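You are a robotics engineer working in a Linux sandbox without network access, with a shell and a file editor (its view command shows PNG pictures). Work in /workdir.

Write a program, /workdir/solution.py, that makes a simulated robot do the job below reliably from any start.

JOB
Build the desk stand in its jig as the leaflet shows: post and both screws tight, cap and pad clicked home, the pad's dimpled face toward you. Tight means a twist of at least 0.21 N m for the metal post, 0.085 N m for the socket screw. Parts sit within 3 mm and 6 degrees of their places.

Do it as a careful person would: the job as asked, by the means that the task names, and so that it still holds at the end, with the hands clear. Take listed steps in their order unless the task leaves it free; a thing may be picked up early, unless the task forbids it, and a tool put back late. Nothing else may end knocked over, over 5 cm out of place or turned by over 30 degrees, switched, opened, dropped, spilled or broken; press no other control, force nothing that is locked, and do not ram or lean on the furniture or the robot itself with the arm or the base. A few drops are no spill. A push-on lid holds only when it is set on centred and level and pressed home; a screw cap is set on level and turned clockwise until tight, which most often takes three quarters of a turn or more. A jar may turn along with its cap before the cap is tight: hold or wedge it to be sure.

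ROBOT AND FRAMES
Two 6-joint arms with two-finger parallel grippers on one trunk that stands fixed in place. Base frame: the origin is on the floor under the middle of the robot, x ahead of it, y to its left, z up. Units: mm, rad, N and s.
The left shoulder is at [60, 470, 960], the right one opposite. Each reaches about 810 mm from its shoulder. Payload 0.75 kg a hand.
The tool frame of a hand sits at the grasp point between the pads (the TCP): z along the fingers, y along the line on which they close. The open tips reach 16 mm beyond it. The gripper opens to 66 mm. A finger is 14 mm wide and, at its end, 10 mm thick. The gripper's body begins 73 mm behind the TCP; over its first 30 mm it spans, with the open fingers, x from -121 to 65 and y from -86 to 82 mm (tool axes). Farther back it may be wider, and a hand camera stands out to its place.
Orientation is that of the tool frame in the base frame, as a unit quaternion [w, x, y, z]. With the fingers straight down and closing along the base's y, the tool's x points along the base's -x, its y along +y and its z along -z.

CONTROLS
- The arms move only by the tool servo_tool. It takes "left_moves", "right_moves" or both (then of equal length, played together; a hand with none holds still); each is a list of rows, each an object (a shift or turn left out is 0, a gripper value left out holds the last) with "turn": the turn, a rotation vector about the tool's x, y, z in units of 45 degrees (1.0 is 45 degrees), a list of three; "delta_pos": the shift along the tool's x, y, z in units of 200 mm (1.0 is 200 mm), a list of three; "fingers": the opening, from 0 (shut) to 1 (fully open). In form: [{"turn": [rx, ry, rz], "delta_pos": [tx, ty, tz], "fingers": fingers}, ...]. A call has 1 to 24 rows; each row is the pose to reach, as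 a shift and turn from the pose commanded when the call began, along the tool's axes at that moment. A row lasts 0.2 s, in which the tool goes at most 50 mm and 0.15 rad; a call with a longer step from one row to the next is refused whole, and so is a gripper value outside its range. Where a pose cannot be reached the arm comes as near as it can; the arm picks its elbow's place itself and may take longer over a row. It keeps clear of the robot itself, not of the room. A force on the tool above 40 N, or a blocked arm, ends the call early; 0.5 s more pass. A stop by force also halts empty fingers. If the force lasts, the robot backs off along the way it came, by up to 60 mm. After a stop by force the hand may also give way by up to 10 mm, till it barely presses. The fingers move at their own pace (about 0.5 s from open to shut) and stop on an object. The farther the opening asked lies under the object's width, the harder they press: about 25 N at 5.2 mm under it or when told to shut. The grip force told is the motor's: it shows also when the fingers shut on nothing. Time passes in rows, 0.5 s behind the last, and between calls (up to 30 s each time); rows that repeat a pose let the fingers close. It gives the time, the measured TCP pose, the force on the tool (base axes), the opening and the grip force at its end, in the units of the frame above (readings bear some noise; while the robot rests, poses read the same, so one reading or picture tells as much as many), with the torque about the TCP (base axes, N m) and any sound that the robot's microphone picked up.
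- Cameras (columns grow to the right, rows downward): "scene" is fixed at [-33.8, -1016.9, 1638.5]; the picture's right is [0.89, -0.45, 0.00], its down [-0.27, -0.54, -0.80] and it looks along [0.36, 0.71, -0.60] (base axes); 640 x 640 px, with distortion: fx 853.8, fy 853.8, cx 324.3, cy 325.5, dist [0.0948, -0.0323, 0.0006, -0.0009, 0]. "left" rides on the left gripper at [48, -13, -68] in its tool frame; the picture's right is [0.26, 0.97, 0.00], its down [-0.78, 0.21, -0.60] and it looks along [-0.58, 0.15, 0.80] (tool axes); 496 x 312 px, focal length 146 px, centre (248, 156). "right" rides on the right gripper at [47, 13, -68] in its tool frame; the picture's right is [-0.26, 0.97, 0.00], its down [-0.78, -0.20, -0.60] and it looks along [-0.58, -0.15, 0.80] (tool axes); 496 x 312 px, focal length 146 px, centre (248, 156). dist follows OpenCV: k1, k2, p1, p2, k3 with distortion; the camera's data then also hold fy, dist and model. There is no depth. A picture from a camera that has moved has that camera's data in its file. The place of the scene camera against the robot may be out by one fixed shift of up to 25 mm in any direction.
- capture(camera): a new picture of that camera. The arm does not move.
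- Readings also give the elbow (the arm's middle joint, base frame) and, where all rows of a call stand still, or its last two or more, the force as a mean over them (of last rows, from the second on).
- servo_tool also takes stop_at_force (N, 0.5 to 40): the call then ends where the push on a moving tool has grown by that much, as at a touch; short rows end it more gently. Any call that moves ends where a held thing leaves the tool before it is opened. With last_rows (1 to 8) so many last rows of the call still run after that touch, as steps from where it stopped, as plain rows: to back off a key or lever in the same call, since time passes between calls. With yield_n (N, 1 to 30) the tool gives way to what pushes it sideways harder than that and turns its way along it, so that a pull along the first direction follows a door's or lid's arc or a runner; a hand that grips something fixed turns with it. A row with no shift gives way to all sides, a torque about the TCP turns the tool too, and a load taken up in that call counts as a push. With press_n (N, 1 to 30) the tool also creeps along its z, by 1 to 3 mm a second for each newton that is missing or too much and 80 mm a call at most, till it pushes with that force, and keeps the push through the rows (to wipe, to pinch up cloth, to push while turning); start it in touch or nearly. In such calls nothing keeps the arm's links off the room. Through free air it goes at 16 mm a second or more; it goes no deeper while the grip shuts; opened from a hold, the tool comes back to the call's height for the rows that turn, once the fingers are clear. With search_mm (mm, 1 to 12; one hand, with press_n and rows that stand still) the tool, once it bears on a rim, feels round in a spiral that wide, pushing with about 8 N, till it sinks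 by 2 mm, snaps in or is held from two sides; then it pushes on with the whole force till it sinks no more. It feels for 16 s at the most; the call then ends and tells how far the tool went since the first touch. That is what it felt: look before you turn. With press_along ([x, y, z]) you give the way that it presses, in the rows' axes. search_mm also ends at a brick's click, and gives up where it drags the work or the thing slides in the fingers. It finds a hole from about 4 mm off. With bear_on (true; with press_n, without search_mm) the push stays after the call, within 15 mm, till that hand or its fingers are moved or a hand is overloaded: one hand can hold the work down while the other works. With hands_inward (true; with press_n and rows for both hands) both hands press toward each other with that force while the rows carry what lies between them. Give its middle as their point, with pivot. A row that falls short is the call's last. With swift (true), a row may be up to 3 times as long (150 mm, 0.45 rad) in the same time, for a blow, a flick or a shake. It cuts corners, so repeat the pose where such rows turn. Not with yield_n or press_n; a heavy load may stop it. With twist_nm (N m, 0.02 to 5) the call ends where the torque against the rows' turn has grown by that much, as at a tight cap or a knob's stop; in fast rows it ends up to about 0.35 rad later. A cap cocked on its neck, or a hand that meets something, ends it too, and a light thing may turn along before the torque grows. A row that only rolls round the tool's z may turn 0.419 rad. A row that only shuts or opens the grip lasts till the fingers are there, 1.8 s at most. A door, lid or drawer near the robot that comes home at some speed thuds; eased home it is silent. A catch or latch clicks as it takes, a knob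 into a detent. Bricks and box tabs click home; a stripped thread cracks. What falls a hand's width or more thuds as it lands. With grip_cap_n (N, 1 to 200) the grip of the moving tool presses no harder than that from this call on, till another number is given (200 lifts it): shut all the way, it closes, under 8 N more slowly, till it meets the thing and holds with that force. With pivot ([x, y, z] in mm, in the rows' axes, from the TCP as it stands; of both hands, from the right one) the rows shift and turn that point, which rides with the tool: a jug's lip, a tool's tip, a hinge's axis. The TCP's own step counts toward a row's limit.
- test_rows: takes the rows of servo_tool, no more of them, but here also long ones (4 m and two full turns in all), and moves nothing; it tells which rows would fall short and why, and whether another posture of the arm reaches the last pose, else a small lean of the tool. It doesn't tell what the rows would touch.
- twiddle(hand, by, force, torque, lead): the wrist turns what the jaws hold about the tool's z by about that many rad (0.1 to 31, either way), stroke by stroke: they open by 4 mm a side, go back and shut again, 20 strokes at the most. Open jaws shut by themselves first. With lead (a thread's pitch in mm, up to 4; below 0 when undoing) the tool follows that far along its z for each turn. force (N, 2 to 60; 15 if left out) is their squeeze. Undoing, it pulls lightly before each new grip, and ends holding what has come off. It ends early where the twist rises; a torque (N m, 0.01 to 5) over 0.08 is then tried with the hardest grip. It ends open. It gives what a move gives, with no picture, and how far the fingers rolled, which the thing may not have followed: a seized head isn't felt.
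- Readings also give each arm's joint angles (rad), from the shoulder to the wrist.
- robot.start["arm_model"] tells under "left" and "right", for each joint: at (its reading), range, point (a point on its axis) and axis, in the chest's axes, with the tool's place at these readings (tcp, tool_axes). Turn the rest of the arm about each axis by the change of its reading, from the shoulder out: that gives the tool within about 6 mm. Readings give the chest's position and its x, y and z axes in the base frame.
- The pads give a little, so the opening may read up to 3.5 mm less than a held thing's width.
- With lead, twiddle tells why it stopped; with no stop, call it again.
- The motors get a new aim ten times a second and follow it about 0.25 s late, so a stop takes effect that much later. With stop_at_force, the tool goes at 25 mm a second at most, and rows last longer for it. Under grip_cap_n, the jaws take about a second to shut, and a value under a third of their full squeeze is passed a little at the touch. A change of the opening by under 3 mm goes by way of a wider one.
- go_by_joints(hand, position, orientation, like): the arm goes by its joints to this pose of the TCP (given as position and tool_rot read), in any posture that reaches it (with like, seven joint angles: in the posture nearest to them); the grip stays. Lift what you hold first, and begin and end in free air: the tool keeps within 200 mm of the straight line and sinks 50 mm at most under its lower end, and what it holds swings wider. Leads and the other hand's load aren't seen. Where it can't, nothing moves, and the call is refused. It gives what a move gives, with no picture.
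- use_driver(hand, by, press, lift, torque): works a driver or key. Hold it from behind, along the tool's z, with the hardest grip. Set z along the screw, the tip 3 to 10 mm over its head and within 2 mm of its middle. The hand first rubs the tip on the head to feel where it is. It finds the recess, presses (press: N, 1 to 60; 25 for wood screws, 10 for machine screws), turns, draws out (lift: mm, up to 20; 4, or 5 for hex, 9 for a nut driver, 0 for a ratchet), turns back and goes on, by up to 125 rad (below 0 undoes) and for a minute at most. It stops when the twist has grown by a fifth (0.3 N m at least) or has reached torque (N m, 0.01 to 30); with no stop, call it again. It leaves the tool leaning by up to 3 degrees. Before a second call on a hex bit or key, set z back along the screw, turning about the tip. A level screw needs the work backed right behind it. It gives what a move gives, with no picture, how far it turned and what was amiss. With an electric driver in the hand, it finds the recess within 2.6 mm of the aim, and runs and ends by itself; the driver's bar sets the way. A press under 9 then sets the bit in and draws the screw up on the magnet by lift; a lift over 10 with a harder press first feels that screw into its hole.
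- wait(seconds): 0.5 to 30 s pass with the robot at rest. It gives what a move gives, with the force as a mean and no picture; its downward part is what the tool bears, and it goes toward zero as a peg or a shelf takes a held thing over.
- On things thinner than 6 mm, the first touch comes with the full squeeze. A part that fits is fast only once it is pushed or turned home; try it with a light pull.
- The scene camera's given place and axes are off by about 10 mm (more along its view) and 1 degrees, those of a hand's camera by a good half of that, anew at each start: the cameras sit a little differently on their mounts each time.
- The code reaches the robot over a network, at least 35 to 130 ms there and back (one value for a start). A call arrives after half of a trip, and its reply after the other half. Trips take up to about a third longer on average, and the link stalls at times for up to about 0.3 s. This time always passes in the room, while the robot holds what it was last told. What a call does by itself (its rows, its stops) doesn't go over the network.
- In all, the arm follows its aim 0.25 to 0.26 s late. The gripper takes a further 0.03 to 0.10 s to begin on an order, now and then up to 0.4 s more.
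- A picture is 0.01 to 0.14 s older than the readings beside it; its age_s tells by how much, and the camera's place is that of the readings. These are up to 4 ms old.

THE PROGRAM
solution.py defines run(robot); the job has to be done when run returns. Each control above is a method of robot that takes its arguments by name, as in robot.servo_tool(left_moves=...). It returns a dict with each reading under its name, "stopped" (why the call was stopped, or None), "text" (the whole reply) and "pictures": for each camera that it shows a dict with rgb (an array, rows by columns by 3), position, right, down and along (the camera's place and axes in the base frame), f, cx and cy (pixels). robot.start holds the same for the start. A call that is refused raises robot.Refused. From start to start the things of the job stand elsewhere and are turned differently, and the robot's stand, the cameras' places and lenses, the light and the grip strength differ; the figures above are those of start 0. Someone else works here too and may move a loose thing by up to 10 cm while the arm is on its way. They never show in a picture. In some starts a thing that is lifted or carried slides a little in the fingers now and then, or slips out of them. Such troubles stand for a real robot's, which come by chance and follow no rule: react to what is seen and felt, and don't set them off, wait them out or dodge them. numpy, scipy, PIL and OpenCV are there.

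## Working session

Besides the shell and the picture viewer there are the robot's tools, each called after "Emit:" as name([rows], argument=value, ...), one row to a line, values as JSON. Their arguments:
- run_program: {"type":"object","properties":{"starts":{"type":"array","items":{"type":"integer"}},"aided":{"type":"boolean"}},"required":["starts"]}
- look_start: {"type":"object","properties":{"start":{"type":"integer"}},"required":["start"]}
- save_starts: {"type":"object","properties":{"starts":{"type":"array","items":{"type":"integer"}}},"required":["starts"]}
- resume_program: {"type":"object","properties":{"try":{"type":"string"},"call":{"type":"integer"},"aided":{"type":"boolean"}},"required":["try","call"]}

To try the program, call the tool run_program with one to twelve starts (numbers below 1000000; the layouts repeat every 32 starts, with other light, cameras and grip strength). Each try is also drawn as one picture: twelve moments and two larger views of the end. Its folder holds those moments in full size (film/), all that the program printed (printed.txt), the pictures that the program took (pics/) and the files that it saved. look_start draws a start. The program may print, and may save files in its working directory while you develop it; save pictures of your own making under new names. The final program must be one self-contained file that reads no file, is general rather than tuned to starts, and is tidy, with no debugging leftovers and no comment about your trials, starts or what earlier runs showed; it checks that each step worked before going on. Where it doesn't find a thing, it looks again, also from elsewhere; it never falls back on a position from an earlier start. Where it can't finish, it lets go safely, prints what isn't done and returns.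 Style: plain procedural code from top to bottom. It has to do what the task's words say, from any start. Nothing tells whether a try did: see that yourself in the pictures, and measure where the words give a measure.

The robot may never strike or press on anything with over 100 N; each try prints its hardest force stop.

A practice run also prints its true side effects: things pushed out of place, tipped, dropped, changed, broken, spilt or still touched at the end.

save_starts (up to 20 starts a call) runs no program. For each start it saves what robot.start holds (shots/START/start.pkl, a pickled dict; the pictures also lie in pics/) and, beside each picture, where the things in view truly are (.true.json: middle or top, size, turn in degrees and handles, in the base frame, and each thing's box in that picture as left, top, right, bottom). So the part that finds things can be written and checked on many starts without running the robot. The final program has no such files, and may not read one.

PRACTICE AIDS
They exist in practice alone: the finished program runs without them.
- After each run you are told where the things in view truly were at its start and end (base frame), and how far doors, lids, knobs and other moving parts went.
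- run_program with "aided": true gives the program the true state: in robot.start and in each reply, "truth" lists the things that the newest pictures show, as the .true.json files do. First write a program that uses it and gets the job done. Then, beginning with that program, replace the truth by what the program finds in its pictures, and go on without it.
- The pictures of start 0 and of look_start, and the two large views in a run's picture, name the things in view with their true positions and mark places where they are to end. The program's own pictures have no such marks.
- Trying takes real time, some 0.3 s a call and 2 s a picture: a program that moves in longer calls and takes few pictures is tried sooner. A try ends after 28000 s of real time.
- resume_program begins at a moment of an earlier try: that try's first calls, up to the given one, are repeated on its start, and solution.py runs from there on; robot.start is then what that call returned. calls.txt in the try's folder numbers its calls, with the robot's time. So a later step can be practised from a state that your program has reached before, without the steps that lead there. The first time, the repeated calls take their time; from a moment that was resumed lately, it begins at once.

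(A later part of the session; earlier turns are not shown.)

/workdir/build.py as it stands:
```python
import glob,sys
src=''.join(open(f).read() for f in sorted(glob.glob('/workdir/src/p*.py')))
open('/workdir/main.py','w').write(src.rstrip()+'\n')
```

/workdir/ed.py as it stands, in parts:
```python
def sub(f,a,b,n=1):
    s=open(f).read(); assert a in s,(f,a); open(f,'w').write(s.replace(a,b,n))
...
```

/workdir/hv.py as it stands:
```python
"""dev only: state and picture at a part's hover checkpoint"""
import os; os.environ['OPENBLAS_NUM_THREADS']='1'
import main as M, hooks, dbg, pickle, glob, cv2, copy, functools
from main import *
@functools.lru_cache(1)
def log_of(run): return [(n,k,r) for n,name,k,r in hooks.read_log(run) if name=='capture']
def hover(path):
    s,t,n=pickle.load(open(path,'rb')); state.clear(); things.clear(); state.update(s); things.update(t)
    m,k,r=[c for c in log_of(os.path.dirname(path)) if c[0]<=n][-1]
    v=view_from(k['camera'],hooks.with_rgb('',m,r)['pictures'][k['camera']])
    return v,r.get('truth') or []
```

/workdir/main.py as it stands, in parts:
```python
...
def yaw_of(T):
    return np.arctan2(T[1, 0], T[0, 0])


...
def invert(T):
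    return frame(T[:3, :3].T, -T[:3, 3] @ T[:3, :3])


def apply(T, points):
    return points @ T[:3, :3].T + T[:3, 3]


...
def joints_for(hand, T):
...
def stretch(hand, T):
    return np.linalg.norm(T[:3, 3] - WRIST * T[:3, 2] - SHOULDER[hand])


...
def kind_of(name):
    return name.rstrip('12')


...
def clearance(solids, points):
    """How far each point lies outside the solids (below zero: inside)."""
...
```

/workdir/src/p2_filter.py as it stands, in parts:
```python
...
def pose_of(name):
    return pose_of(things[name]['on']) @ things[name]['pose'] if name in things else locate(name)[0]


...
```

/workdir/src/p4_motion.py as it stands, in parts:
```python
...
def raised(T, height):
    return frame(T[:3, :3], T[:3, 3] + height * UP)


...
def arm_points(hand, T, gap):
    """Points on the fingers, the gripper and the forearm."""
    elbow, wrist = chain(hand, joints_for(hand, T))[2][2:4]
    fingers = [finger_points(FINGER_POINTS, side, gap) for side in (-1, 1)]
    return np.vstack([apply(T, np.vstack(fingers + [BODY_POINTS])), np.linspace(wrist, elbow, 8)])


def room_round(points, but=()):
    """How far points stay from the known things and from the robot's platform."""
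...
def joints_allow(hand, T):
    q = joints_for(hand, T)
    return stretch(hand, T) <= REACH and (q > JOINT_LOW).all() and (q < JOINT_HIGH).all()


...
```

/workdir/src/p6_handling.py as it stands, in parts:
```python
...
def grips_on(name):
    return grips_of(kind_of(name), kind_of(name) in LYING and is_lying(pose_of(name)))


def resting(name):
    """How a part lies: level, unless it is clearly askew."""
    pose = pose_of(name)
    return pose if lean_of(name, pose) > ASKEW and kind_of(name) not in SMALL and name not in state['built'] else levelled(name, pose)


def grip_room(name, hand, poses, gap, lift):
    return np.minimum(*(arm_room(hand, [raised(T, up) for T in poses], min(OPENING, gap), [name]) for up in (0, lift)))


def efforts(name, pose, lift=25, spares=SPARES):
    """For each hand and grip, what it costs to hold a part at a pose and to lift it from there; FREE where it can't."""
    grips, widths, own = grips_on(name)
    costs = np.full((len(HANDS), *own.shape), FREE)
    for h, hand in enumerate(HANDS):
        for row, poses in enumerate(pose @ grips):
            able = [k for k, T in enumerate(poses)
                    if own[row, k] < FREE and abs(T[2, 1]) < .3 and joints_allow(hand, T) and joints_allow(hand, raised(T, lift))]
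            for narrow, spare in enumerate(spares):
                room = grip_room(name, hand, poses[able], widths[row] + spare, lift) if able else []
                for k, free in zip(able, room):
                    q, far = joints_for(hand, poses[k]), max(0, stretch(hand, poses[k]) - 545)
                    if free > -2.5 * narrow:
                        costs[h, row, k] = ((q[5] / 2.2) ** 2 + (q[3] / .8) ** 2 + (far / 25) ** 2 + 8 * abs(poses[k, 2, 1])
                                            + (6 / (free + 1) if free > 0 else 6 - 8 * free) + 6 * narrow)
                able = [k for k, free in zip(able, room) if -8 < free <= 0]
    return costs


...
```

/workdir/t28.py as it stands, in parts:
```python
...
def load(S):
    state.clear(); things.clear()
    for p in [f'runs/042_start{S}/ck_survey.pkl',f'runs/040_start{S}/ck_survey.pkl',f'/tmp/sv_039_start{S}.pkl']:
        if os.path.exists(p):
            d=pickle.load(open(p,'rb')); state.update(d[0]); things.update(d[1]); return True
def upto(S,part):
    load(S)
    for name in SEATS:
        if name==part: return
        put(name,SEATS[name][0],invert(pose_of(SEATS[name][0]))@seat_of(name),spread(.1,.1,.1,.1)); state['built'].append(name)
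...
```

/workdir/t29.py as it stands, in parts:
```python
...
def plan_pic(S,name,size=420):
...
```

```bash
cd /workdir; sed -n 341,700p src/p6_handling.py; cat src/p7_job.py
```

```text
def above_seat(name):
    seat = seat_of(name)
    return rot_z(yaw_of(seat)) @ apply(invert(seat), pose_of(name)[:3, 3])


def bring(name, way):
    hand, (_, _, free, close) = way['hand'], SEATS[name]
    state.update(turn=way['turn'], play=0)
    travel(hand, within_reach(hand, over_seat(name, free + 25)))
    if name != 'pad':
        may_have_shifted()
    watch_load(hand)
    move(hand, over_seat(name, free + 9), pace=10)
    watch_load(hand, .3)
    if free > close + 10:
        move(hand, over_seat(name, free + 4), over_seat(name, close + 7), pace=8)
        watch_load(hand, .3)


def may_have_shifted():
    """The stand has play in its nest, the collar turns on the post, and the arm and the holder swing in their forks."""
    for name, deviations in (('foot', spread(.3, 0, .05, .3)), ('collar', spread(.1, .1, .4, 1.2))):
        if name in state['built']:
            loosen(name, deviations)
    for name in FORKS:
        if name in state['built']:
            base, place = SEATS[name][:2]
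            loosen(name, spread(.3, .15, .3, .8), invert(things[name]['pose']) @ at(*FORKS[name]))
            pin(name, at(z=7), base, place @ at(z=7, yaw=yaw_of(invert(pose_of(base)) @ pose_of(name))), spread(.6, FREE, FREE, FREE))


def line_up(name, hand, shift):
    """Holds the part just over its seat, where the shoulder alone will swing it in."""
    spot, (_, _, free, close) = things[name]['pose'][:3, 3], SEATS[name]
    height = HOVER + (free - close if free < close + 10 else 0)

    def goal():
        down = joint_effects(hand, apply(pose_of(hand), spot))[:3, 1]
        hover = np.clip(above_seat(name)[2] - close, height - 1, height + 1)
        return at(*(hover * down / down[2] + shift)) @ over_seat(name, close)

    slack = .7 if kind_of(name) in STURDY else .55
    for tries in (2, 3, 3, 3):
        settle(hand, goal(), spot, .8 * slack, 1.2, tries, state['play'])
        watch_load(hand, .1)
        state['play'] = state['errors'][hand][6:12].copy()
        if is_at(hand, goal(), spot, slack, 1.3):
            break


def wiggle(hand, sway, roll):
    """Sways the wrist round in loops and rolls it to and fro while the hand bears down. Gives how far it sank."""
    tip = apply(pose_of(hand), PINCH)
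    aim = at_ease(hand) * (1 - LEAN) + joints_for(hand, state['command'][hand]) * LEAN
    bend = np.linalg.pinv(joint_effects(hand, tip)[:2, 3:5], .2)
    steer(hand, [aim + np.clip(min(k, 19 - k) / 4, 0, 1) * np.r_[0, 0, 0, sway * bend @ [np.cos(k), np.sin(k)], roll * np.sin(.65 * k)]
                 for k in range(21)])
    return tip[2] - apply(pose_of(hand), PINCH)[2]


def work_down(name, hand, floor, enough, firm):
    """Bears the part down toward a floor over its seat. Where it catches, a firm hand wiggles it. Gives whether it got low enough."""
    held_up = 0
    for share in (0, .6, 1) if firm else (0,):
        if share:
            held_up -= wiggle(hand, 7 * share, 3.5 * DEG * share * (kind_of(name) not in ROUND))
        held_up = bear_down(hand, FIRM if firm or name in SCREWS else LIGHT, above_seat(name)[2] - floor, held_up)
        if above_seat(name)[2] < enough:
            break
    if above_seat(name)[2] > enough - .7:
        if firm or name in SCREWS:
            may_have_shifted()
        look_at_load(hand, .3 if name in SCREWS else 1)
    return above_seat(name)[2] < enough


def enter(name, hand, pecks):
    """Pecks round the seat until the part goes in. A screw first touches the top of its washer, to learn its own height."""
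    base, _, _, close = SEATS[name]
    inside = 1.5 if name == 'foot' else close - 3
    sight = seat_of(name)[:3, 3] - locate_camera(hand)[0][:3, 3]
    axes = rot_z(np.arctan2(sight[1], sight[0]))[:, :2]
    if name in SCREWS:
        line_up(name, hand, axes @ (0, 5))
        bear_down(hand, FIRM, 12)
        pin(name, np.eye(4), base, at(z=SHAPES['cup'][0][4]), spread(FREE, .2, FREE, FREE))
    for shift in pecks:
        line_up(name, hand, STRIDES.get(kind_of(name), 1.3) * axes @ shift)
        if work_down(name, hand, inside - .8, inside, kind_of(name) in STURDY):
            return True
        if name != 'foot':
            inside = max(inside, min(above_seat(name)[2], close + .5) - 2.6)
    return False


def rest_height(name):
    """How far over its seat a part comes to lie: a tower bears it up where the collar droops."""
    return max(0, apply(pose_of('jig'), FORKS[name])[2] - seat_of(name)[2, 3]) if name in FORKS else 0


def lower(name, hand):
    """Takes the entered part down to its seat. Where it lands beside its fork, it is lifted and set down again."""
    rest = rest_height(name)
    while above_seat(name)[2] > rest + 13:
        before = above_seat(name)[2]
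        glide(hand, over_seat(name, max(before - 14, rest + 9)))
        if before - above_seat(name)[2] < 1.5:
            break
    for nudge in (0, .8, -.8, 0) if name in FORKS else ():
        if work_down(name, hand, rest - 3, rest + 2, True):
            return True
        jig = pose_of('jig')
        fork = apply(invert(seat_of(name)) @ jig, FORKS[name])[0]
        aside = apply(invert(jig) @ pose_of(name), np.array([fork, 0, 0]))[1]
        glide(hand, at(*jig[:3, 1] * (nudge - .5 * aside)) @ over_seat(name, rest + 10))
    return work_down(name, hand, rest - 3, rest + 2 + (name == 'dome'), True) or name not in ('post', *FORKS) and above_seat(name)[2] < 8


def feed(hand):
    """Works an entered screw down onto its thread."""
    held_up = bear_down(hand, FIRM, 8)
    bear_down(hand, FIRM, 4, held_up - wiggle(hand, 3.5, 0))


def clicks_due(*names):
    """How many of the parts that click, among the built and the named, have not been heard to hold."""
    return len(set(CLICKED) & {*state['built'], *names}) - state['sounds'].count('snap') + state['sounds'].count('pop')


def press_home(name, hand):
    """Presses harder and harder until the part clicks. Gives whether it did, or is down all the same."""
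    held_up, snaps = 0, state['sounds'].count('snap')
    if above_seat(name)[2] > 9:
        glide(hand, over_seat(name, 6))
    while clicks_due(name) > 0 and state['sounds'].count('snap') == snaps and held_up < 26 / STIFFNESS:
        held_up += 3.5 - sink(hand, 3.5)
    if held_up > 20:
        sink(hand, 12 - held_up)
    return state['sounds'].count('snap') > snaps or clicks_due(name) <= 0 or above_seat(name)[2] < 3


def insert(name, way):
    """Takes the held part onto its seat. A washer is only started on its pin, since it would flip if it were pushed."""
    hand = way['hand']
    for pecks in PECKS * 2 if name == 'pad' else PECKS[:2] if name in FORKS else PECKS:
        bring(name, way)
        if kind_of(name) in ('nylon', 'cup'):
            line_up(name, hand, 0)
            return bear_down(hand, LIGHT, above_seat(name)[2] - SEATS[name][3] + (2.3 if kind_of(name) == 'nylon' else 4.5))
        if enter(name, hand, pecks):
            if name in SCREWS:
                return feed(hand)
            if (press_home if name in CLICKED else lower)(name, hand):
                return
    raise RuntimeError('the ' + name + ' did not go home')


def shows_seated(name, view, last, least):
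    """Whether a view shows a part, left at a pose, on its seat."""
    seat, kind = seat_of(name), kind_of(name)
    base = 'jig' if name in FORKS else SEATS[name][0]
    pose = invert(pose_of(base)) @ seat @ at(z=rest_height(name), yaw=yaw_of(invert(seat) @ last))
    put(name, base, pose, spread(1.8, .6, 3, 0) if kind == 'cup' else spread(.6, 1.2, 1.5, 0 if kind in ROUND else 4 if name == 'foot' else 2))
    may_have_shifted()
    support, lie = track_all(view, name), to_twist(invert(seat_of(name)) @ pose_of(name))
    if name in CLICKED and clicks_due(name) <= 0:
        return True
    if name == 'foot' and (np.hypot(*lie[3:5]) > 2.2 * DEG or abs(lie[5]) > 4 * DEG) or not has_its_tone(view, name):
        return False
    return support > least and np.hypot(*lie[:2]) < (5 if kind == 'cup' else 2.5)


def is_seated(name, hand, last, least=.3):
    """Looks whether a part that has left the hand lies on its seat, if need be from elsewhere too."""
    return shows_seated(name, snapshot(hand), last, least) or any(
        shows_seated(name, view, last, least + .05) for view in peek(np.r_[seat_of(name)[:2, 3], top_of(name, seat_of(name))], .6))


def tamp(name, way):
    """Rubs with the fingertips, astride the pin, on a washer that may hang on top of it, so that it drops."""
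    hand, tips = way['hand'], PINCH + [0, 0, 6.5]
    top = seat_of(name) @ at(z=SEATS[name][3], yaw=way['turn']) @ frame(way['grip'][:3, :3]) @ frame(p=-tips)
    move(hand, raised(top, 13), pace=10, gap=16)
    down = joint_effects(hand, apply(pose_of(hand), tips))[:3, 1]
    settle(hand, at(*7 * down / down[2]) @ top, tips, .8, 1.2, 3)
    held_up = bear_down(hand, LIGHT, 12)
    for sway in (4, 7):
        if miss_of(hand, top, tips)[2] < 4:
            held_up -= wiggle(hand, sway, 0)
            held_up = bear_down(hand, LIGHT, 5 - miss_of(hand, top, tips)[2], held_up)
    open_and_rise(hand, way['width'])


def let_go(name, way):
    """Opens the hand and looks at the part. Gives whether it lies on its seat."""
    hand, last = way['hand'], pose_of(name)
    hand_over(name, None)
    open_and_rise(hand, way['width'])
    if kind_of(name) == 'nylon' and not shows_seated(name, snapshot(hand), last, .3):
        tamp(name, way)
    return is_seated(name, hand, last)


def centre(name, point, slack):
    """Shifts a part that has a point beside its place, by shutting the fingers round that place."""
    for _ in range(3):
        off = (apply(resting(name), point) - apply(seat_of(name), point)) * [1, 1, 0]
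        size = np.linalg.norm(off)
        if size < slack:
            break
        grips, widths, _ = grips_on(name)
        closing = (resting(name) @ grips)[..., :3, 1]
        unfit = 12 * (1 - (closing @ off / size) ** 2) + FREE * (np.array(widths) > 30)[:, None]
        way = cheapest(name, [best_way(name, efforts(name, resting(name)) + unfit)])
        approach(name, way)
        shift = at(*-off * min(1, 5 / size))
        grasp(name, dict(way, grip=invert(resting(name)) @ shift @ resting(name) @ way['grip']))
        open_and_rise(way['hand'], way['width'])
        is_seated(name, way['hand'], resting(name) @ at(yaw=min(1, 5 / size) * wrap(yaw_of(seat_of(name)) - yaw_of(pose_of(name)))))


def bed(name, base, place):
    """Tells the filter that a part lies flat on its base."""
    pin(name, np.eye(4), base, place @ at(yaw=yaw_of(invert(pose_of(base)) @ pose_of(name))), spread(FREE, .35, .5, FREE))


def secure():
    """Presses the cap or the pad again where one was heard to pop off."""
    for name in CLICKED * 2:
        if name in state['built'] and clicks_due() > 0:
            way = cheapest(name, [best_way(name, efforts(name, resting(name)))])
            may_have_shifted()
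            approach(name, way)
            grasp(name, way)
            press_home(name, way['hand'])
            open_and_rise(way['hand'], way['width'])


# ---------------------------------------------------------------- tightening

PITCH, ROLL_END = 1.25, 2.35
AXLE = np.array([.8, 0, 16.5])
# What a threaded part bears on and how far over that it ends, where the fingertips may turn it (height and width),
# how far it surely turns freely, the torque beyond friction that shows it tight, and how many grips must find that.
THREADS = {'post': ('foot', 37, ((100, 32), (80, 32), (60, 32)), 22, .26, 1),
           'screw1': ('cup1', -6.6, ((7.2, 9.6),), 37, .06, 4),
           'screw2': ('cup2', -6.6, ((7.2, 9.6),), 37, .06, 4)}


def twist_on(hand):
    return -pose_of(hand)[:3, 2] @ state['reply'][hand + '_moment']


def roll_of(hand):
    return SIDE[hand] * state['joints'][hand][5]


def roll_to(hand, aim, roll, pace):
    start = SIDE[hand] * aim[5]
    angles = np.linspace(start, roll, 2 + int(abs(roll - start) / pace))
    steer(hand, [aim + (SIDE[hand] * angle - aim[5]) * ROLL for angle in angles])


def wind_up(hand, torque, faceted):
    """Turns on in small steps. Gives whether the wrist came to bear the torque: steadily, or at the corners of a faceted head."""
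    aim, borne, enough = at_ease(hand), [0, 0, 0, twist_on(hand) * faceted], False
    while len(borne) < 8 or not enough and len(borne) < (14 if faceted else 11):
        aim = aim + SIDE[hand] * (6 if faceted else 4.5) * DEG * ROLL
        steer(hand, [aim])
        borne.append(twist_on(hand))
        enough = np.mean(sorted(borne)[-2:] if faceted else borne[-4:]) >= torque
    relax(hand)
    return enough


def turning_pose(name, hand, height, tilt):
    """The tool over a threaded part with its roll wound back. Its fingers close across the jig and so centre the part."""
    jig, part = pose_of('jig'), pose_of(name)
    point = apply(part, (pose_of(THREADS[name][0])[2, 3] + height - part[2, 3]) * UP)
    point -= jig[:3, 1] * np.clip(apply(invert(jig), point)[1], -1.5, 1.5)
    out = point - SHOULDER[hand]
    heading = np.arctan2(out[1], out[0])
    roll = (heading - yaw_of(jig) + 2.8) % np.pi - 2.8
    return frame(rot_z(heading) @ rot_y(-tilt) @ DOWN, point) @ at(yaw=roll) @ frame(p=-AXLE)


def tighten(name):
    """Turns a part in, stroke by stroke. Near the end the strokes go bit by bit, and the wrist feels for the torque."""
    base, end, holds, free_turn, torque, proofs = THREADS[name]
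    hand = min(HANDS, key=lambda hand: np.linalg.norm(pose_of(name)[:3, 3] - SHOULDER[hand]) - 15 * SIDE[hand] * (name != 'post'))
    choices = [(height, width, tilt) for tilt in np.arange(0, 11, 2) * DEG for height, width in holds]
    height, width, tilt = min(choices, key=lambda c: max(stretch(hand, turning_pose(name, hand, c[0], c[2])) - 575, 0) + 100 * c[2])
    top = pose_of(name)[2, 3] + max(s[4] for s in SHAPES[kind_of(name)]) - pose_of(base)[2, 3]
    gap, idle, tight = width + (10 if name == 'post' else 6.5), [.03] * 3, 0
    things[name].setdefault('turned', 0)

    def over(level):
        return within_reach(hand, turning_pose(name, hand, level, tilt))

    def to_go():
        return max(pose_of(name)[2, 3] - pose_of(base)[2, 3] - end, 0)

    park(OTHER[hand])
    travel(hand, over(top + 25), gap=gap + 4)
    look(hand, name)
    move(hand, over(top + 6), pace=10)
    look(hand, name)
    move(hand, over(top + 3), over(height + 3), pace=10, gap=gap)
    for stroke in range(30):
        if stroke % 3 == 0 or tight or not is_at(hand, over(height + .5 * to_go()), AXLE, 1.2, 2):
            if things[name]['turned'] < free_turn + 5:
                may_have_shifted()
            look(hand, name)
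        settle(hand, over(height + .5 * to_go()), AXLE, .8, .9, 4)
        set_gap(hand, 0)
        start, turned = roll_of(hand), things[name]['turned']
        if not -3.5 < gap_of(hand) - width < 2:
            raise RuntimeError('the fingers missed the ' + name)
        while roll_of(hand) < ROLL_END - .1:
            bearing = at_ease(hand) + (friction(state['joints'][hand])[1] + .1 * DEG * (turned < 5)) * LEAN
            roll_to(hand, bearing, min(max(start + free_turn - turned, roll_of(hand) + .8), ROLL_END), .15 if turned < 2 else .3)
            if turned + roll_of(hand) - start < free_turn - 1:
                idle.append(twist_on(hand))
            if twist_on(hand) > np.median(idle) + max(.6 * torque, .1 * (turned < free_turn - 5)):
                break
        feel = roll_of(hand) < ROLL_END - .1 or twist_on(hand) > np.median(idle) + .6 * torque or turned > free_turn
        if feel and (name == 'post' or turned > free_turn - 3):
            tight += wind_up(hand, np.median(idle) + torque, name in SCREWS)
        things[name]['turned'] += roll_of(hand) - start
        things[name]['pose'] = raised(things[name]['pose'], -min(.92 * (roll_of(hand) - start) * PITCH / (2 * np.pi), to_go()))
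        loosen(name, spread(.1, .3, .3, 0) * (turned < free_turn))
        set_gap(hand, gap)
        if tight == proofs:
            break
        roll_to(hand, at_ease(hand), start, .4)
    move(hand, within_reach(hand, raised(pose_of(hand), top - height + 25)), pace=12)
    if tight < proofs:
        raise RuntimeError('the ' + name + ' did not come tight')
    for part, on, place in [('collar', 'post', SEATS['collar'][1])] * (name == 'screw1') + [(name, base, at(z=end))]:
        loosen(part, spread(0, 1, 2, 0))
        bed(part, on, place)
    look(hand, name)


# ---------------------------------------------------------------- the job

def is_over_seat(name, pose):
    return SEATS[name][0] in ('jig', *state['built']) and np.hypot(*(pose - seat_of(name))[:2, 3]) < 12


def is_where_left(name):
    """Looks for a lost part where it last was; for one that left the fingers, on its seat or where it was taken up."""
    last, dropped = state['lost'][name], state['dropped'] == name
    state['dropped'] = None
    if dropped and is_over_seat(name, last):
        return seen_close(name, [raised(seat_of(name), height) for height in np.arange(SEATS[name][3], 0, -6)], 2.5)
    if dropped and np.hypot(*(last - state['origin']['spot'])[:2, 3]) > 30:
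        return False
    return seen_close(name, lies_like(name, state['origin']['spot'] if dropped else last))


def find_again(name):
    """Looks for a part where it was, then round there, then over the whole bench."""
    if name in state['lost'] and is_where_left(name):
        return
    x, y, _ = middle = middle_of(name, state['lost'].get(name, at(450, -80, TABLE)))
    hand = min(HANDS, key=lambda hand: np.linalg.norm(middle - SHOULDER[hand]))
    out = np.arctan2(y - SHOULDER[hand][1], x - SHOULDER[hand][0])
    ring = [(x - 90 * np.cos(a), y - 90 * np.sin(a), a / DEG, 10) for a in out + np.array([-90, -45, 0, 45, 90]) * DEG]
    near = (max(x - 140, BENCH[0]), x + 140, y - 140, y + 140)
    whole = [(hand, [(x + 25, y - 30, heading + 25, tilt) for x, y, heading, tilt in STATIONS[hand]]) for hand in HANDS]
    views = []
    for box, rounds, heights in ((near, [(hand, ring)], (895, 935, 975, 1015)), (BENCH, whole, (935, 975, 1015))):
        for hand, stations in rounds:
            views += tour(hand, stations, heights)
        poses = likely_poses(name, views, plan_views(views, box, 1.8), box, True) if views else []
        take_reply(state['reply'])
        if any(seen_close(name, lies_like(name, pose)) for _, pose in poses[:3 if box is near else 8]):
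            return
    raise RuntimeError('the ' + name + ' is not to be seen')


def take(name, aside=False):
    """Gets a part into a hand that can fit it, by way of a free spot where that is needed, or only sets it aside."""
    for attempt in range(7):
        if name in SCREWS and name in things:
            lose(name, False)
        if name not in things:
            find_again(name)
        make_room(name)
        way = plan_carry(name, attempt > 2, aside)
        if not approach(name, way):
            lose(name, False)
            continue
        pick(name, way)
        if way['spot'] is not None:
            set_down(name, way)
        if way['spot'] is None or aside:
            return way
    raise RuntimeError('the ' + name + ' could not be taken')


def slid_home(name):
    """Looks whether a part that left the fingers over its seat has found the way down by itself."""
    if state['dropped'] != name or not is_over_seat(name, state['lost'][name]):
        return False
    if not is_seated(name, state['origin']['hand'], state['lost'][name], .42):
        del things[name]
    return name in things


def fit(name):
    if name not in state['built'] and not slid_home(name):
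        if name == 'arm':
            centre('collar', SEATS['arm'][1][:3, 3], 2.5)
        way = take(name)
        insert(name, way)
        if not let_go(name, way):
            lose(name, True)
            raise RuntimeError('the ' + name + ' is not on its seat')
    state['built'] += [name] * (name not in state['built'])
    state['dropped'] = None
    if kind_of(name) == 'cup':
        centre(name, np.zeros(3), 1)
        bed(name, *SEATS[name][:2])
    if name in THREADS:
        tighten(name)


def back_off():
    """Puts a held part back where it was, and lifts the hands clear."""
    for hand in HANDS:
        if held_by(hand):
            set_down(held_by(hand), state['origin'], 80)
        elif arm_room(hand, [pose_of(hand)], gap_of(hand))[0] < 15:
            open_and_rise(hand, gap_of(hand) - 8)


def persist(step, *arguments):
    """Does a step, and starts it anew after a trouble."""
    for attempt in range(4):
        try:
            if attempt:
                back_off()
            return step(*arguments)
        except (RuntimeError, state['robot'].Refused) as trouble:
            print('Trouble:', trouble)
    raise RuntimeError('gave up')


def clear_jig():
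    """Sets aside the screws that stand where the foot or the arm is to go."""
    for name in SCREWS:
        x, y, _ = apply(invert(pose_of('jig')), (pose_of(name) if name in things else state['lost'].get(name, at()))[:3, 3])
        if np.hypot(x, y) < 68 or (0 < x < 125 and abs(y) < 45):
            take(name, aside=True)


def build(names):
    for name in names:
        persist(fit, name)
        persist(secure)
        state['done'].append(name)


def withdraw():
    back_off()
    for hand in HANDS:
        park(hand)


def run(robot):
    begin(robot)
    for hand in HANDS:
        seat_camera(view_from(hand, robot.start['pictures'][hand]))
    try:
        persist(survey)
        persist(clear_jig)
        build(SEATS)
        if clicks_due() > 0:
            print('Not done: the cap or the pad has not clicked')
    except RuntimeError:
        print('Not done:', ', '.join(name for name in SEATS if name not in state['done']))
    try:
        persist(withdraw)
    except RuntimeError:
        print('Not done: the hands are not back at the sides')
```

```bash
cd /workdir; cat t27.py; echo ------; cat t30.py; echo ------; cat t29.py; echo -----; cat tracer.py; cat sol_full.py
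```

```text
from t28 import *
def fixmat():
    for name in NAMES[len(FIXTURES):]:
        if name in things and things[name]['on'] is None:
            cells = (apply(pose_of(name), OUTLINE[kind_of(name)])[:, :2] - BENCH[::2]) / CELL
            cv2.fillConvexPoly(state['mat'], cv2.convexHull(cells[:, ::-1].round().astype(np.int32)), 1)
def carry(name,aside=False):
    s=''; w={'cost':0}
    rack = pose_of('rack'); x, y, _ = apply(invert(rack), pose_of(name)[:3, 3])
    plate = apply(rack @ at(y=-DRAG), outline_of(SHAPES['rack'][:1]))
    if not state['dragged'] and abs(x)<150 and y>25:
        e=efforts(name, resting(name)).min(); r=room_round(plate, ['rack', 'pad']).min(); s+='(%.0f,%.0f)'%(e,r)
        if e>7 and r>2: things['rack']['pose']=rack@at(y=-DRAG); state['dragged']=True; s+='DRAG'
    try:
        for attempt in range(4):
            w=plan_carry(name,attempt>2,aside); T=grip_pose(name,w)
            s+='%s%.0f/%.0f'%(w['hand'][0],w['cost'],np.arccos(-T[2,2])/DEG)
            r=grip_room(name,w['hand'],[T],w['width']+8,25)[0]
            if r<3: s+='[%.0f]'%r
            if w['spot'] is None: break
            s+='>'; put_loose(name,w['spot']@at(yaw=w['turn']))
            if aside: break
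    except RuntimeError as e: s+='FAIL'
    return [name+':'+s] if '>' in s or 'FAIL' in s or '(' in s or '[' in s or w['cost']>9 else []
for S in map(int,sys.argv[1:]):
    load(S); state['dragged']=False; fixmat(); out=[]; t=time.time()
    for name in SCREWS:
        if name in things:
            x, y, _ = apply(invert(pose_of('jig')), pose_of(name)[:3, 3])
            if np.hypot(x, y) < 68 or (0 < x < 125 and abs(y) < 45): out+=['aside']+carry(name,True)
    for name in SEATS:
        if name not in things: out.append(name+':?')
        else: out+=carry(name)
        put(name,SEATS[name][0],invert(pose_of(SEATS[name][0]))@seat_of(name),spread(.1,.1,.1,.1)); state['built'].append(name)
    print(S,' '.join(out),'%.0fs'%(time.time()-t),flush=True)
------
from t28 import *
def rot_x(a): return Rotation.from_rotvec([a,0,0]).as_matrix()
for a in sys.argv[1:]:
    S,name=a.split(':'); upto(int(S),name); P=resting(name)
    along,tips,width=(34,22,29) if name=='holder' else (0,12,9.6)
    for lean in (0,8,-8,16,-16):
        res=[]
        for hd in np.arange(0,360,15)*DEG:
            Ts=[]
            for tilt in np.arange(-12,63,3)*DEG:
                pt=apply(P,np.array([along,0,tips+6.8*np.cos(tilt)+4.3*abs(np.sin(tilt))]))
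                T=frame(rot_z(hd)@rot_x(lean*DEG)@rot_y(-tilt)@DOWN,pt)@frame(p=-PINCH)
                if joints_allow('right',T) and joints_allow('right',raised(T,25)): Ts.append((tilt,T))
            if Ts:
                r=grip_room(name,'right',[T for _,T in Ts],width+8,25); i=r.argmax(); res.append((round(float(r[i]),1),round(hd/DEG),round(Ts[i][0]/DEG)))
        print(a,'lean',lean,sorted(res)[::-1][:6])
------
from t28 import *
import json
def plan_pic(S,name,size=420):
    img=np.full((600,1040,3),255,np.uint8)
    def px(p): return (int(430-p[1]),int(820-p[0]))
    for n in things:
        if things[n]['on'] in (None,'rack','tray','board'):
            for p in apply(pose_of(n),OUTLINE[kind_of(n)]): cv2.circle(img,px(p),1,(0,0,255) if n==name else (0,0,0),-1)
    for y in range(-213,214,4): cv2.circle(img,px(apply(state['leaflet'],np.array([y,0,0.]))),1,(255,0,0),-1)
    for s in free_spots(name): cv2.circle(img,px(s[:3,3]),6,(0,160,0),2)
    cv2.putText(img,f'{S} {name}',(10,30),0,1,(0,0,0),2)
    return cv2.resize(img,None,fx=.6,fy=.6,interpolation=cv2.INTER_AREA)
if __name__=='__main__':
    out=[]
    for a in sys.argv[1:]:
        S,name=a.split(':'); upto(int(S),name); out.append(plan_pic(S,name))
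        grips,widths,own=grips_on(name); P=resting(name)@grips
        ok=[(h,r,k) for h in HANDS for r in range(len(grips)) for k in range(24) if own[r,k]<FREE and abs(P[r,k][2,1])<.3 and joints_allow(h,P[r,k]) and joints_allow(h,raised(P[r,k],25))]
        rooms=sorted([(round(grip_room(name,h,[P[r,k]],widths[r]+8,25)[0],1),h[0],r,k,round(np.arccos(-P[r,k][2,2])/DEG)) for h,r,k in ok])[::-1]
        print(a,len(ok),rooms[:4])
    out+=[0*out[0]]*(-len(out)%3); cv2.imwrite('v/a.png',np.vstack([np.hstack(out[i:i+3]) for i in range(0,len(out),3)]))
-----
"""dev only: tracing and checkpoints"""
import os,pickle,cv2,numpy as np,main as M,hooks,dbg,sys,time
from main import *
np.set_printoptions(suppress=True,precision=2,linewidth=220)
VERB={'out':False}
LOG={}
CAP={'end':1e9,'all':2900,'part':520,'troubles':6}
class Enough(BaseException): pass
def n(): return state['robot'].n
def log(*a,end='\n'):
    if 'f' not in LOG: LOG['f']=open('trace.txt','w')
    print(*a,end=end,file=LOG['f'],flush=True)
    if VERB['out']: print(*a,end=end)
def note(*a): log(f"[{n()}]",*a)
def say(*a): print(f"[{n()}]",*a,flush=True); note('##',*a) if not VERB['out'] else None
def f1(v): return '('+' '.join('%.1f'%x for x in v)+')'
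last={}
T0=time.time()
def where(hand):
    x=held_by(hand)
    return f1(above_seat(x)) if x in SEATS and SEATS[x][0] in state['built']+['jig'] and np.linalg.norm(above_seat(x)[:2])<20 else ''
def true(name):
    c=[(P,t) for k,P,t in dbg.true_poses(state['robot'].truth or []) if k==kind_of(name)]
    if not c or name not in things: return ''
    E=pose_of(name); P,t=min(c,key=lambda c:np.linalg.norm(c[0][:3,3]-E[:3,3]))
    return 'est%s err%s tilt %d%s'%(E[:3,3].round().astype(int),f1(E[:3,3]-P[:3,3]),t,'' if kind_of(name) in ROUND else ' yaw %.0f/%.0f'%(yaw_of(E)/DEG,yaw_of(P)/DEG))
def wrap_fn(name):
    def deco(f):
        g=getattr(M,name); setattr(M,name,lambda *a,**k: f(g,*a,**k))
    return deco
@wrap_fn('snapshot')
def _(g,hand):
    last['view']=g(hand); return last['view']
@wrap_fn('track')
def _(g,view,name,least=.25):
    r=g(view,name,least)
    if r and least<1: last.setdefault('sup',{})[name]=r['support']
    if r and least>1: last.setdefault('try',[]).append(r['support'])
    return r
@wrap_fn('track_all')
def _(g,view,name):
    last['sup']={}; s=g(view,name); hand=view['hand']
    t=' '.join(f"{a}:{b:.2f}" for a,b in last['sup'].items() if a==name or b<.25); last['s']=s
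    x=held_by(hand)
    if x: T=things[x]['pose']; t+=f" in{f1(T[:3,3])} lean{f1(pose_of(x)[:2,2]/DEG)} {where(hand)}"
    tr=last.pop('try',[])
    if len(tr)==2 and tr[1]>=tr[0]+.05: note('SLID %.2f>%.2f'%tuple(tr),t,true(name))
    else: note('  look',hand[0],t)
    return s
@wrap_fn('order')
def _(g,control,**k):
    if state['reply']['time']>CAP['end']: raise Enough('time')
    try: r=g(control,**k)
    except BaseException as e:
        note('order',control,repr(e)[:150],state['reply'].get('heard')); raise
    if r['stopped'] or r.get('heard'):
        h=k.get('hand') or ('left' if 'left_moves' in k else 'right')
        note(control,(r['stopped'] or '')[:70],r.get('heard') or '','F',r[h+'_force'],'gap',r[h+'_finger_gap'],where(h))
    return r
@wrap_fn('settle')
def _(g,hand,goal,spot,*a,**k):
    n0=n(); r=g(hand,goal,spot,*a,**k)
    if not VERB['out']: note('  settle',(n()-n0)//3,f1(-miss_of(hand,goal,spot)),'trim',f1(state['trim'][hand]),'stretch %.0f'%stretch(hand,goal))
    return r
@wrap_fn('sink')
def _(g,hand,d):
    r=g(hand,d); log('s%.0f:%.1f'%(d,r),end=' '); return r
@wrap_fn('wiggle')
def _(g,hand,a,b):
    w=where(hand); r=g(hand,a,b); note(w,'wiggle %.1f: %.1f'%(a,r),where(hand)); return r
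@wrap_fn('line_up')
def _(g,name,hand,shift):
    w=where(hand); g(name,hand,shift); note(w,'lined',where(hand),'play',f1(state['play']/DEG*10))
@wrap_fn('glide')
def _(g,hand,*a):
    g(hand,*a); note('glide',where(hand))
@wrap_fn('wind_up')
def _(g,hand,torque,*a):
    last['tw']=[]; r=g(hand,torque,*a); note('wind_up %.3f'%torque,r,' '.join('%.2f'%x for x in last.pop('tw'))); return r
@wrap_fn('twist_on')
def _(g,*a):
    r=g(*a); last.get('tw',[]).append(r); return r
def tru(*keys): return [(t['name'][:3],[int(c) for c in t['centre']],t['tilt'],int(t['yaw'])) for t in state['robot'].truth or [] if t['name'][:5] in keys and t['centre'][2]>800]
@wrap_fn('roll_to')
def _(g,hand,aim,roll,pace):
    q=roll_of(hand); z=pose_of(hand)[:3,3]; F=state['reply'][hand+'_gripper_force']; r=g(hand,aim,roll,pace)
    if roll>q: note('stroke %.2f gap %.1f F %.0f d%s z %.1f M %.2f'%(roll_of(hand)-q,gap_of(hand),F,f1(pose_of(hand)[:3,3]-z),z[2]-16.5,twist_on(hand)),tru('socke','arm c','metal'))
    return r
@wrap_fn('plan_carry')
def _(g,name,*a):
    way=g(name,*a); state['width']=way['width']; spot=way['spot']
    note('PLAN',name,way['hand'],'cost %.1f'%way['cost'],'tilt',round(np.arccos(-way['grip'][2,2])/DEG),'w',way['width'],'LYING'*is_lying(pose_of(name)),'' if spot is None else 'relay %s%s'%(spot[:2,3].round(),' lying'*is_lying(spot))); return way
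@wrap_fn('backing')
def _(g,name,pose,views,*a):
    r=g(name,pose,views,*a)
    if 'bk' in last: last['bk'].append(r)
    return r
@wrap_fn('seen_close')
def _(g,name,guesses,*a):
    last['bk']=[]; r=g(name,guesses,*a); note('seen_close',name,r,guesses[0][:3,3].round(),' '.join('%.0f'%(100*x) for x in last.pop('bk')),'LYING'*(r and is_lying(pose_of(name))),true(name)); shot('close_'+name); return r
@wrap_fn('shows_seated')
def _(g,name,*a):
    r=g(name,*a); note('shows_seated',name,r,'%.2f lie%s'%(last['s'],f1(to_twist(invert(seat_of(name))@pose_of(name))/[1,1,1,DEG,DEG,DEG])),true(name)); shot('seated_'+name); return r
@wrap_fn('pin')
def _(g,name,spot,base,*a):
    w=where(things[name]['on']) if things[name]['on'] in HANDS else ''
    g(name,spot,base,*a)
    if base[:3]=='cup' and w: note('touch',w,where(things[name]['on']))
@wrap_fn('feed')
def _(g,hand):
    g(hand); note('feed',where(hand))
@wrap_fn('grasp')
def _(g,name,way):
    state['width']=way['width']; g(name,way); note('grasp',name,way['hand'],'gap',gap_of(way['hand']),'F',state['reply'][way['hand']+'_gripper_force'])
@wrap_fn('approach')
def _(g,name,way):
    r=g(name,way); note('approach',name,r,'%.2f'%last['s'],true(name)); return r
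for fn in ('pick','bring','set_down','let_go','tighten','enter','lower','press_home','find_again','centre','tamp'):
    def f(g,name,*a,fn=fn):
        r=g(name,*a); h=[x for x in HANDS if held_by(x)]
        note(fn,name,'' if r is None else r,(where(h[0])+' gap %.1f'%gap_of(h[0])) if h else '',true(name))
        if fn in('bring','set_down','pick'): shot(fn+'_'+name)
        if fn=='bring': state['way']=a[0]; save(name+'_hover')
        return r
    wrap_fn(fn)(f)
@wrap_fn('persist')
def _(g,step,*a):
    CAP['end']=min(CAP['all'],state['reply']['time']+CAP['part']*(1.5 if a and a[0] in THREADS else 1))
    if step is M.secure and M.clicks_due()<=0: return
    r=g(step,*a); save(a[0] if a else step.__name__+(state['built'][-1] if step is M.secure else '')); return r
def save(tag):
    pickle.dump(({k:v for k,v in state.items() if k!='robot'},dict(things),n()),open(f'ck_{tag}.pkl','wb')); note('CK',tag,'%.0f %.0f'%(state['reply']['time'],time.time()-T0))
def restore(robot,path):
    s,t,k=pickle.load(open(path,'rb')); state.clear(); state.update(lost={},done=[],dropped=None,dragged=False); state.update(s); things.clear(); things.update(t)
    state['robot']=hooks.Recorder(robot,k) if not isinstance(robot,hooks.Replay) else robot
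def shot(tag,crop=(130,0,370,190)):
    if 'view' in last and not os.environ.get('NOSHOT'): cv2.imwrite(f'o_{n():04d}_{tag}.jpg',dbg.overlay(last['view'],crop=crop,S=3)[...,::-1])
_print=print
def _p(*a,**k):
    note('!!',*a); _print(f'[{n()}]',*a,**k); CAP['troubles']-=1
    if CAP['troubles']<=0: raise Enough('troubles')
def guard(f,*a):
    try: f(*a)
    except Enough as e: note('!! ENOUGH',e); _print('enough',e,n(),len(state['done']))
M.print=_p
import sys,os; os.environ['OPENBLAS_NUM_THREADS']='1'; sys.path.insert(0,'/workdir')
import main as M, hooks
import tracer as tr
def run(robot):
    tr.guard(M.run,hooks.Recorder(robot))
```

```bash
cd /workdir; cat t28.py; cat > t31.py <<'EOF'
from t28 import *
from t29 import plan_pic
S,name=30,'holder'
upto(S,name)
print('rack',pose_of('rack')[:3,3],yaw_of(pose_of('rack'))/DEG,'leaflet',state['leaflet'][:3,3],yaw_of(state['leaflet'])/DEG,'holder',pose_of(name)[:3,3],yaw_of(pose_of(name))/DEG)
rack=pose_of('rack')
ims=[plan_pic(S,name)]
for dx,dy in ((0,0),(0,-40),(40,0),(-40,0),(28,-28),(-28,-28)):
    things['rack']['pose']=rack@at(dx,dy)
    grips,widths,own=grips_on(name); P=resting(name)@grips
    ok=[(h,r,k) for h in HANDS for r in range(len(grips)) for k in range(24) if own[r,k]<FREE and abs(P[r,k][2,1])<.3 and joints_allow(h,P[r,k]) and joints_allow(h,raised(P[r,k],25))]
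    rooms=sorted([(round(grip_room(name,h,[P[r,k]],widths[r]+8,25)[0],1),h[0],r,k,round(np.arccos(-P[r,k][2,2])/DEG)) for h,r,k in ok])[::-1]
    print(dx,dy,len(ok),rooms[:4])
    _,h,r,k,_=rooms[0]
    for up in (0,25):
        pts=arm_points('right',raised(P[r,k],up),widths[r]+8)
        room=np.minimum(room_round(pts,[name]),pts[:,2]-TABLE+4)-ARM_MARGINS
        i=room.argmin(); print('   up',up,'worst',i,len(FINGER_POINTS)*2,len(BODY_POINTS),pts[i].round(),apply(invert(raised(P[r,k],up)),pts[i]).round(),room[i].round(1),[n for n in things if n!=name and clearance(SHAPES[kind_of(n)],apply(invert(pose_of(n)),pts[i]))-ARM_MARGINS[i]<room[i]+.1])
cv2.imwrite('v/a.png',cv2.resize(ims[0],None,fx=1.5,fy=1.5))
EOF
python t31.py
```

```text
from hv import *
import time,sys
def load(S):
    state.clear(); things.clear()
    for p in [f'runs/042_start{S}/ck_survey.pkl',f'runs/040_start{S}/ck_survey.pkl',f'/tmp/sv_039_start{S}.pkl']:
        if os.path.exists(p):
            d=pickle.load(open(p,'rb')); state.update(d[0]); things.update(d[1]); return True
def upto(S,part):
    load(S)
    for name in SEATS:
        if name==part: return
        put(name,SEATS[name][0],invert(pose_of(SEATS[name][0]))@seat_of(name),spread(.1,.1,.1,.1)); state['built'].append(name)
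if __name__=='__main__':
  for a in sys.argv[1:]:
    S,name=a.split(':'); upto(int(S),name); kind=kind_of(name)
    lowest=SEATS[name][3] - 8 if kind == 'nylon' else 2
    tk=efforts(name,resting(name),lift_for(name)); gv=efforts(name, raised(seat_of(name), lowest), SEATS[name][2] + 10 - lowest, [7])
    print(a,pose_of(name)[:3,3].round(),'jigframe',apply(invert(pose_of('jig')),pose_of(name)[:3,3]).round(),'jig',pose_of('jig')[:2,3].round(),'lying'*is_lying(pose_of(name)),'take',(tk<FREE).sum((1,2)),tk.min((1,2)).round(),'give',(gv<FREE).sum((1,2)),gv.min((1,2)).round(),'spots',len(free_spots(name)))
rack [ 606.38 -390.74  749.99] -90.81132438603612 leaflet [644. -68. 750.] -90.0 holder [ 757.75 -345.14  750.  ] 99.81454846049198
0 0 18 [(np.float64(-4.7), 'r', 50, 20, 48), (np.float64(-8.2), 'r', 50, 19, 48), (np.float64(-12.2), 'r', 49, 19, 42), (np.float64(-13.1), 'r', 55, 7, 36)]
   up 0 worst 175 84 151 [ 747. -282.  931.] [-121.   26.  -82.] -4.7 []
   up 25 worst 175 84 151 [ 747. -282.  956.] [-121.   26.  -82.] -4.7 []
0 -40 18 [(np.float64(-4.7), 'r', 50, 20, 48), (np.float64(-4.8), 'r', 51, 20, 55), (np.float64(-8.2), 'r', 50, 19, 48), (np.float64(-12.2), 'r', 49, 19, 42)]
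   up 0 worst 175 84 151 [ 747. -282.  931.] [-121.   26.  -82.] -4.7 []
   up 25 worst 175 84 151 [ 747. -282.  956.] [-121.   26.  -82.] -4.7 []
40 0 18 [(np.float64(-4.7), 'r', 50, 20, 48), (np.float64(-8.2), 'r', 50, 19, 48), (np.float64(-12.2), 'r', 49, 19, 42), (np.float64(-13.1), 'r', 55, 7, 36)]
   up 0 worst 175 84 151 [ 747. -282.  931.] [-121.   26.  -82.] -4.7 []
   up 25 worst 175 84 151 [ 747. -282.  956.] [-121.   26.  -82.] -4.7 []
-40 0 18 [(np.float64(-4.7), 'r', 50, 20, 48), (np.float64(-6.9), 'r', 52, 20, 62), (np.float64(-8.2), 'r', 50, 19, 48), (np.float64(-12.2), 'r', 49, 19, 42)]
   up 0 worst 175 84 151 [ 747. -282.  931.] [-121.   26.  -82.] -4.7 []
   up 25 worst 175 84 151 [ 747. -282.  956.] [-121.   26.  -82.] -4.7 []
28 -28 18 [(np.float64(-4.7), 'r', 50, 20, 48), (np.float64(-6.4), 'r', 51, 20, 55), (np.float64(-8.2), 'r', 50, 19, 48), (np.float64(-12.2), 'r', 49, 19, 42)]
   up 0 worst 175 84 151 [ 747. -282.  931.] [-121.   26.  -82.] -4.7 []
   up 25 worst 175 84 151 [ 747. -282.  956.] [-121.   26.  -82.] -4.7 []
-28 -28 18 [(np.float64(-4.7), 'r', 51, 20, 55), (np.float64(-4.7), 'r', 50, 20, 48), (np.float64(-8.2), 'r', 50, 19, 48), (np.float64(-12.2), 'r', 49, 19, 42)]
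   up 0 worst 236 84 151 [ 583. -424.  920.] [   2.   22. -237.] -4.7 ['pad']
   up 25 worst 235 84 151 [ 621. -421.  925.] [  -0.   -0. -200.] 0.5 ['pad']
```

```bash
cd /workdir; cat > t31.py <<'EOF'
from t28 import *
S,name=30,'holder'
upto(S,name)
rack=pose_of('rack')
things['rack']['pose']=rack@at(0,-40)
grips,widths,own=grips_on(name); P=resting(name)@grips
for r in list(range(19,25))+list(range(47,53)):
    for k in range(15,22):
        T=P[r,k]; q=joints_for('right',T)
        res=[]
        for up in (0,25):
            pts=arm_points('right',raised(T,up),widths[r]+8)
            room=np.minimum(room_round(pts,[name]),pts[:,2]-TABLE+4)-ARM_MARGINS
            i=room.argmin(); res.append((round(float(room[i]),1),apply(invert(raised(T,up)),pts[i]).round().astype(int).tolist(),pts[i].round().astype(int).tolist()))
        if stretch('right',T)<600 and min(res)[0]>-9: print(r,'tilt',round(TILTS[r%14]/DEG),'hd',round(k*15+99.8-360),'own',own[r,k]<FREE,'st %.0f'%stretch('right',T),q.round(2),min(res))
print(json.load(open('start0/pics/000_scene.json')).keys() if 0 else '')
EOF
python t31.py; python - <<'EOF'
import pickle
d=pickle.load(open('/workdir/shots/0/start.pkl','rb'))
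for j in d['arm_model']['right'].items(): print(str(j)[:900])
EOF
```

```text
20 tilt 36 hd 25 own False st 593 [ 0.13  1.22  0.6   0.27  0.73 -0.46] (-6.9, [-19, 86, -73], [694, -280, 840])
21 tilt 42 hd 25 own False st 578 [ 0.12  1.15  0.81  0.43  0.52 -0.62] (-3.5, [-19, 86, -73], [686, -284, 836])
21 tilt 42 hd 40 own False st 594 [ 0.06  1.25  0.59  0.6   0.77 -0.96] (4.5, [17, 24, -231], [610, -436, 929])
22 tilt 48 hd 25 own False st 564 [ 0.11  1.11  0.94  0.72  0.37 -0.91] (-2.3, [9, 12, -240], [580, -414, 922])
22 tilt 48 hd 40 own False st 583 [ 0.05  1.2   0.75  0.84  0.65 -1.2 ] (-6.5, [10, 24, -234], [600, -445, 918])
50 tilt 48 hd 25 own True st 562 [ 0.17  1.06  0.97  0.6   0.35 -0.75] (-8.2, [-21, 56, -50], [702, -273, 836])
50 tilt 48 hd 40 own True st 578 [ 0.1   1.14  0.8   0.81  0.61 -1.13] (-4.7, [-121, 26, -82], [747, -282, 931])
51 tilt 55 hd 40 own True st 567 [ 0.09  1.12  0.92  1.16  0.54 -1.48] (-4.8, [2, 22, -237], [583, -424, 920])
51 tilt 55 hd 55 own True st 597 [ 0.03  1.31  0.53  1.    0.89 -1.42] (-1.2, [10, 66, -254], [571, -453, 923])

('at', [1.06483, 0.37856, 0.0, 0.91508, 0.0014, 1.86331, 1.05889])
('range', [[-3.05433, 3.05433], [-1.81514, 1.22173], [0.0, 0.0], [0.03491, 3.10669], [-3.05433, 3.05433], [-1.8326, 2.19911], [-3.05433, 3.05433]])
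('point', [[60.0, -470.0, -48.1], [60.0, -470.0, 0.0], [60.0, -470.0, 0.0], [140.6, -324.6, 256.8], [233.8, -156.4, 311.5], [280.4, -72.2, 338.9], [279.5, -73.6, 234.1]])
('axis', [[0.0, 0.0, 1.0], [-0.8747, 0.4847, 0.0], [0.0, 0.0, 0.0], [-0.8747, 0.4847, 0.0], [0.4662, 0.8413, 0.2737], [-0.8748, 0.4844, 0.0013], [-0.0085, -0.0127, -0.9999]])
('slides', [False, False, False, False, False, False, False])
('tcp', [278.8, -74.8, 139.1])
('tool_axes', [[-1.0, -0.0055, 0.0078], [-0.0055, 0.9999, -0.0127], [-0.0077, -0.0127, -0.9999]])
```

```bash
cd /workdir; cat ed.py; python - <<'EOF'
from ed import *
sub(h,"if free > -2.5 * narrow:","if free > -5 * narrow:")
sub(h,"if -8 < free <= 0]","if -10 < free <= 0]")
EOF
python build.py; python t27.py 30 6 & python t27.py 10 22; wait
```

```text
def sub(f,a,b,n=1):
    s=open(f).read(); assert a in s,(f,a); open(f,'w').write(s.replace(a,b,n))
def cut(f,a,b,new):
    s=open(f).read(); i=s.index(a); j=s.index(b,i) if b else len(s); open(f,'w').write(s[:i]+new+s[j:])
g,k,v,m,f,h,j=['src/p%d_%s.py'%(i+1,n) for i,n in enumerate('geometry filter sight motion finding handling job'.split())]
10 nylon2:r14/36[1] screw2:r14/55[2]>r2/12 18s
22 nylon2:l14/42>r6/12[1] 27s
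30 nylon2:r14/36[1] holder:(53,57)DRAGr37/48[-5]>r2/12 screw2:l9/18[3]>r2/0 45s
6 aside screw1:r7/18> nylon2:r12/36[2] 17s
```

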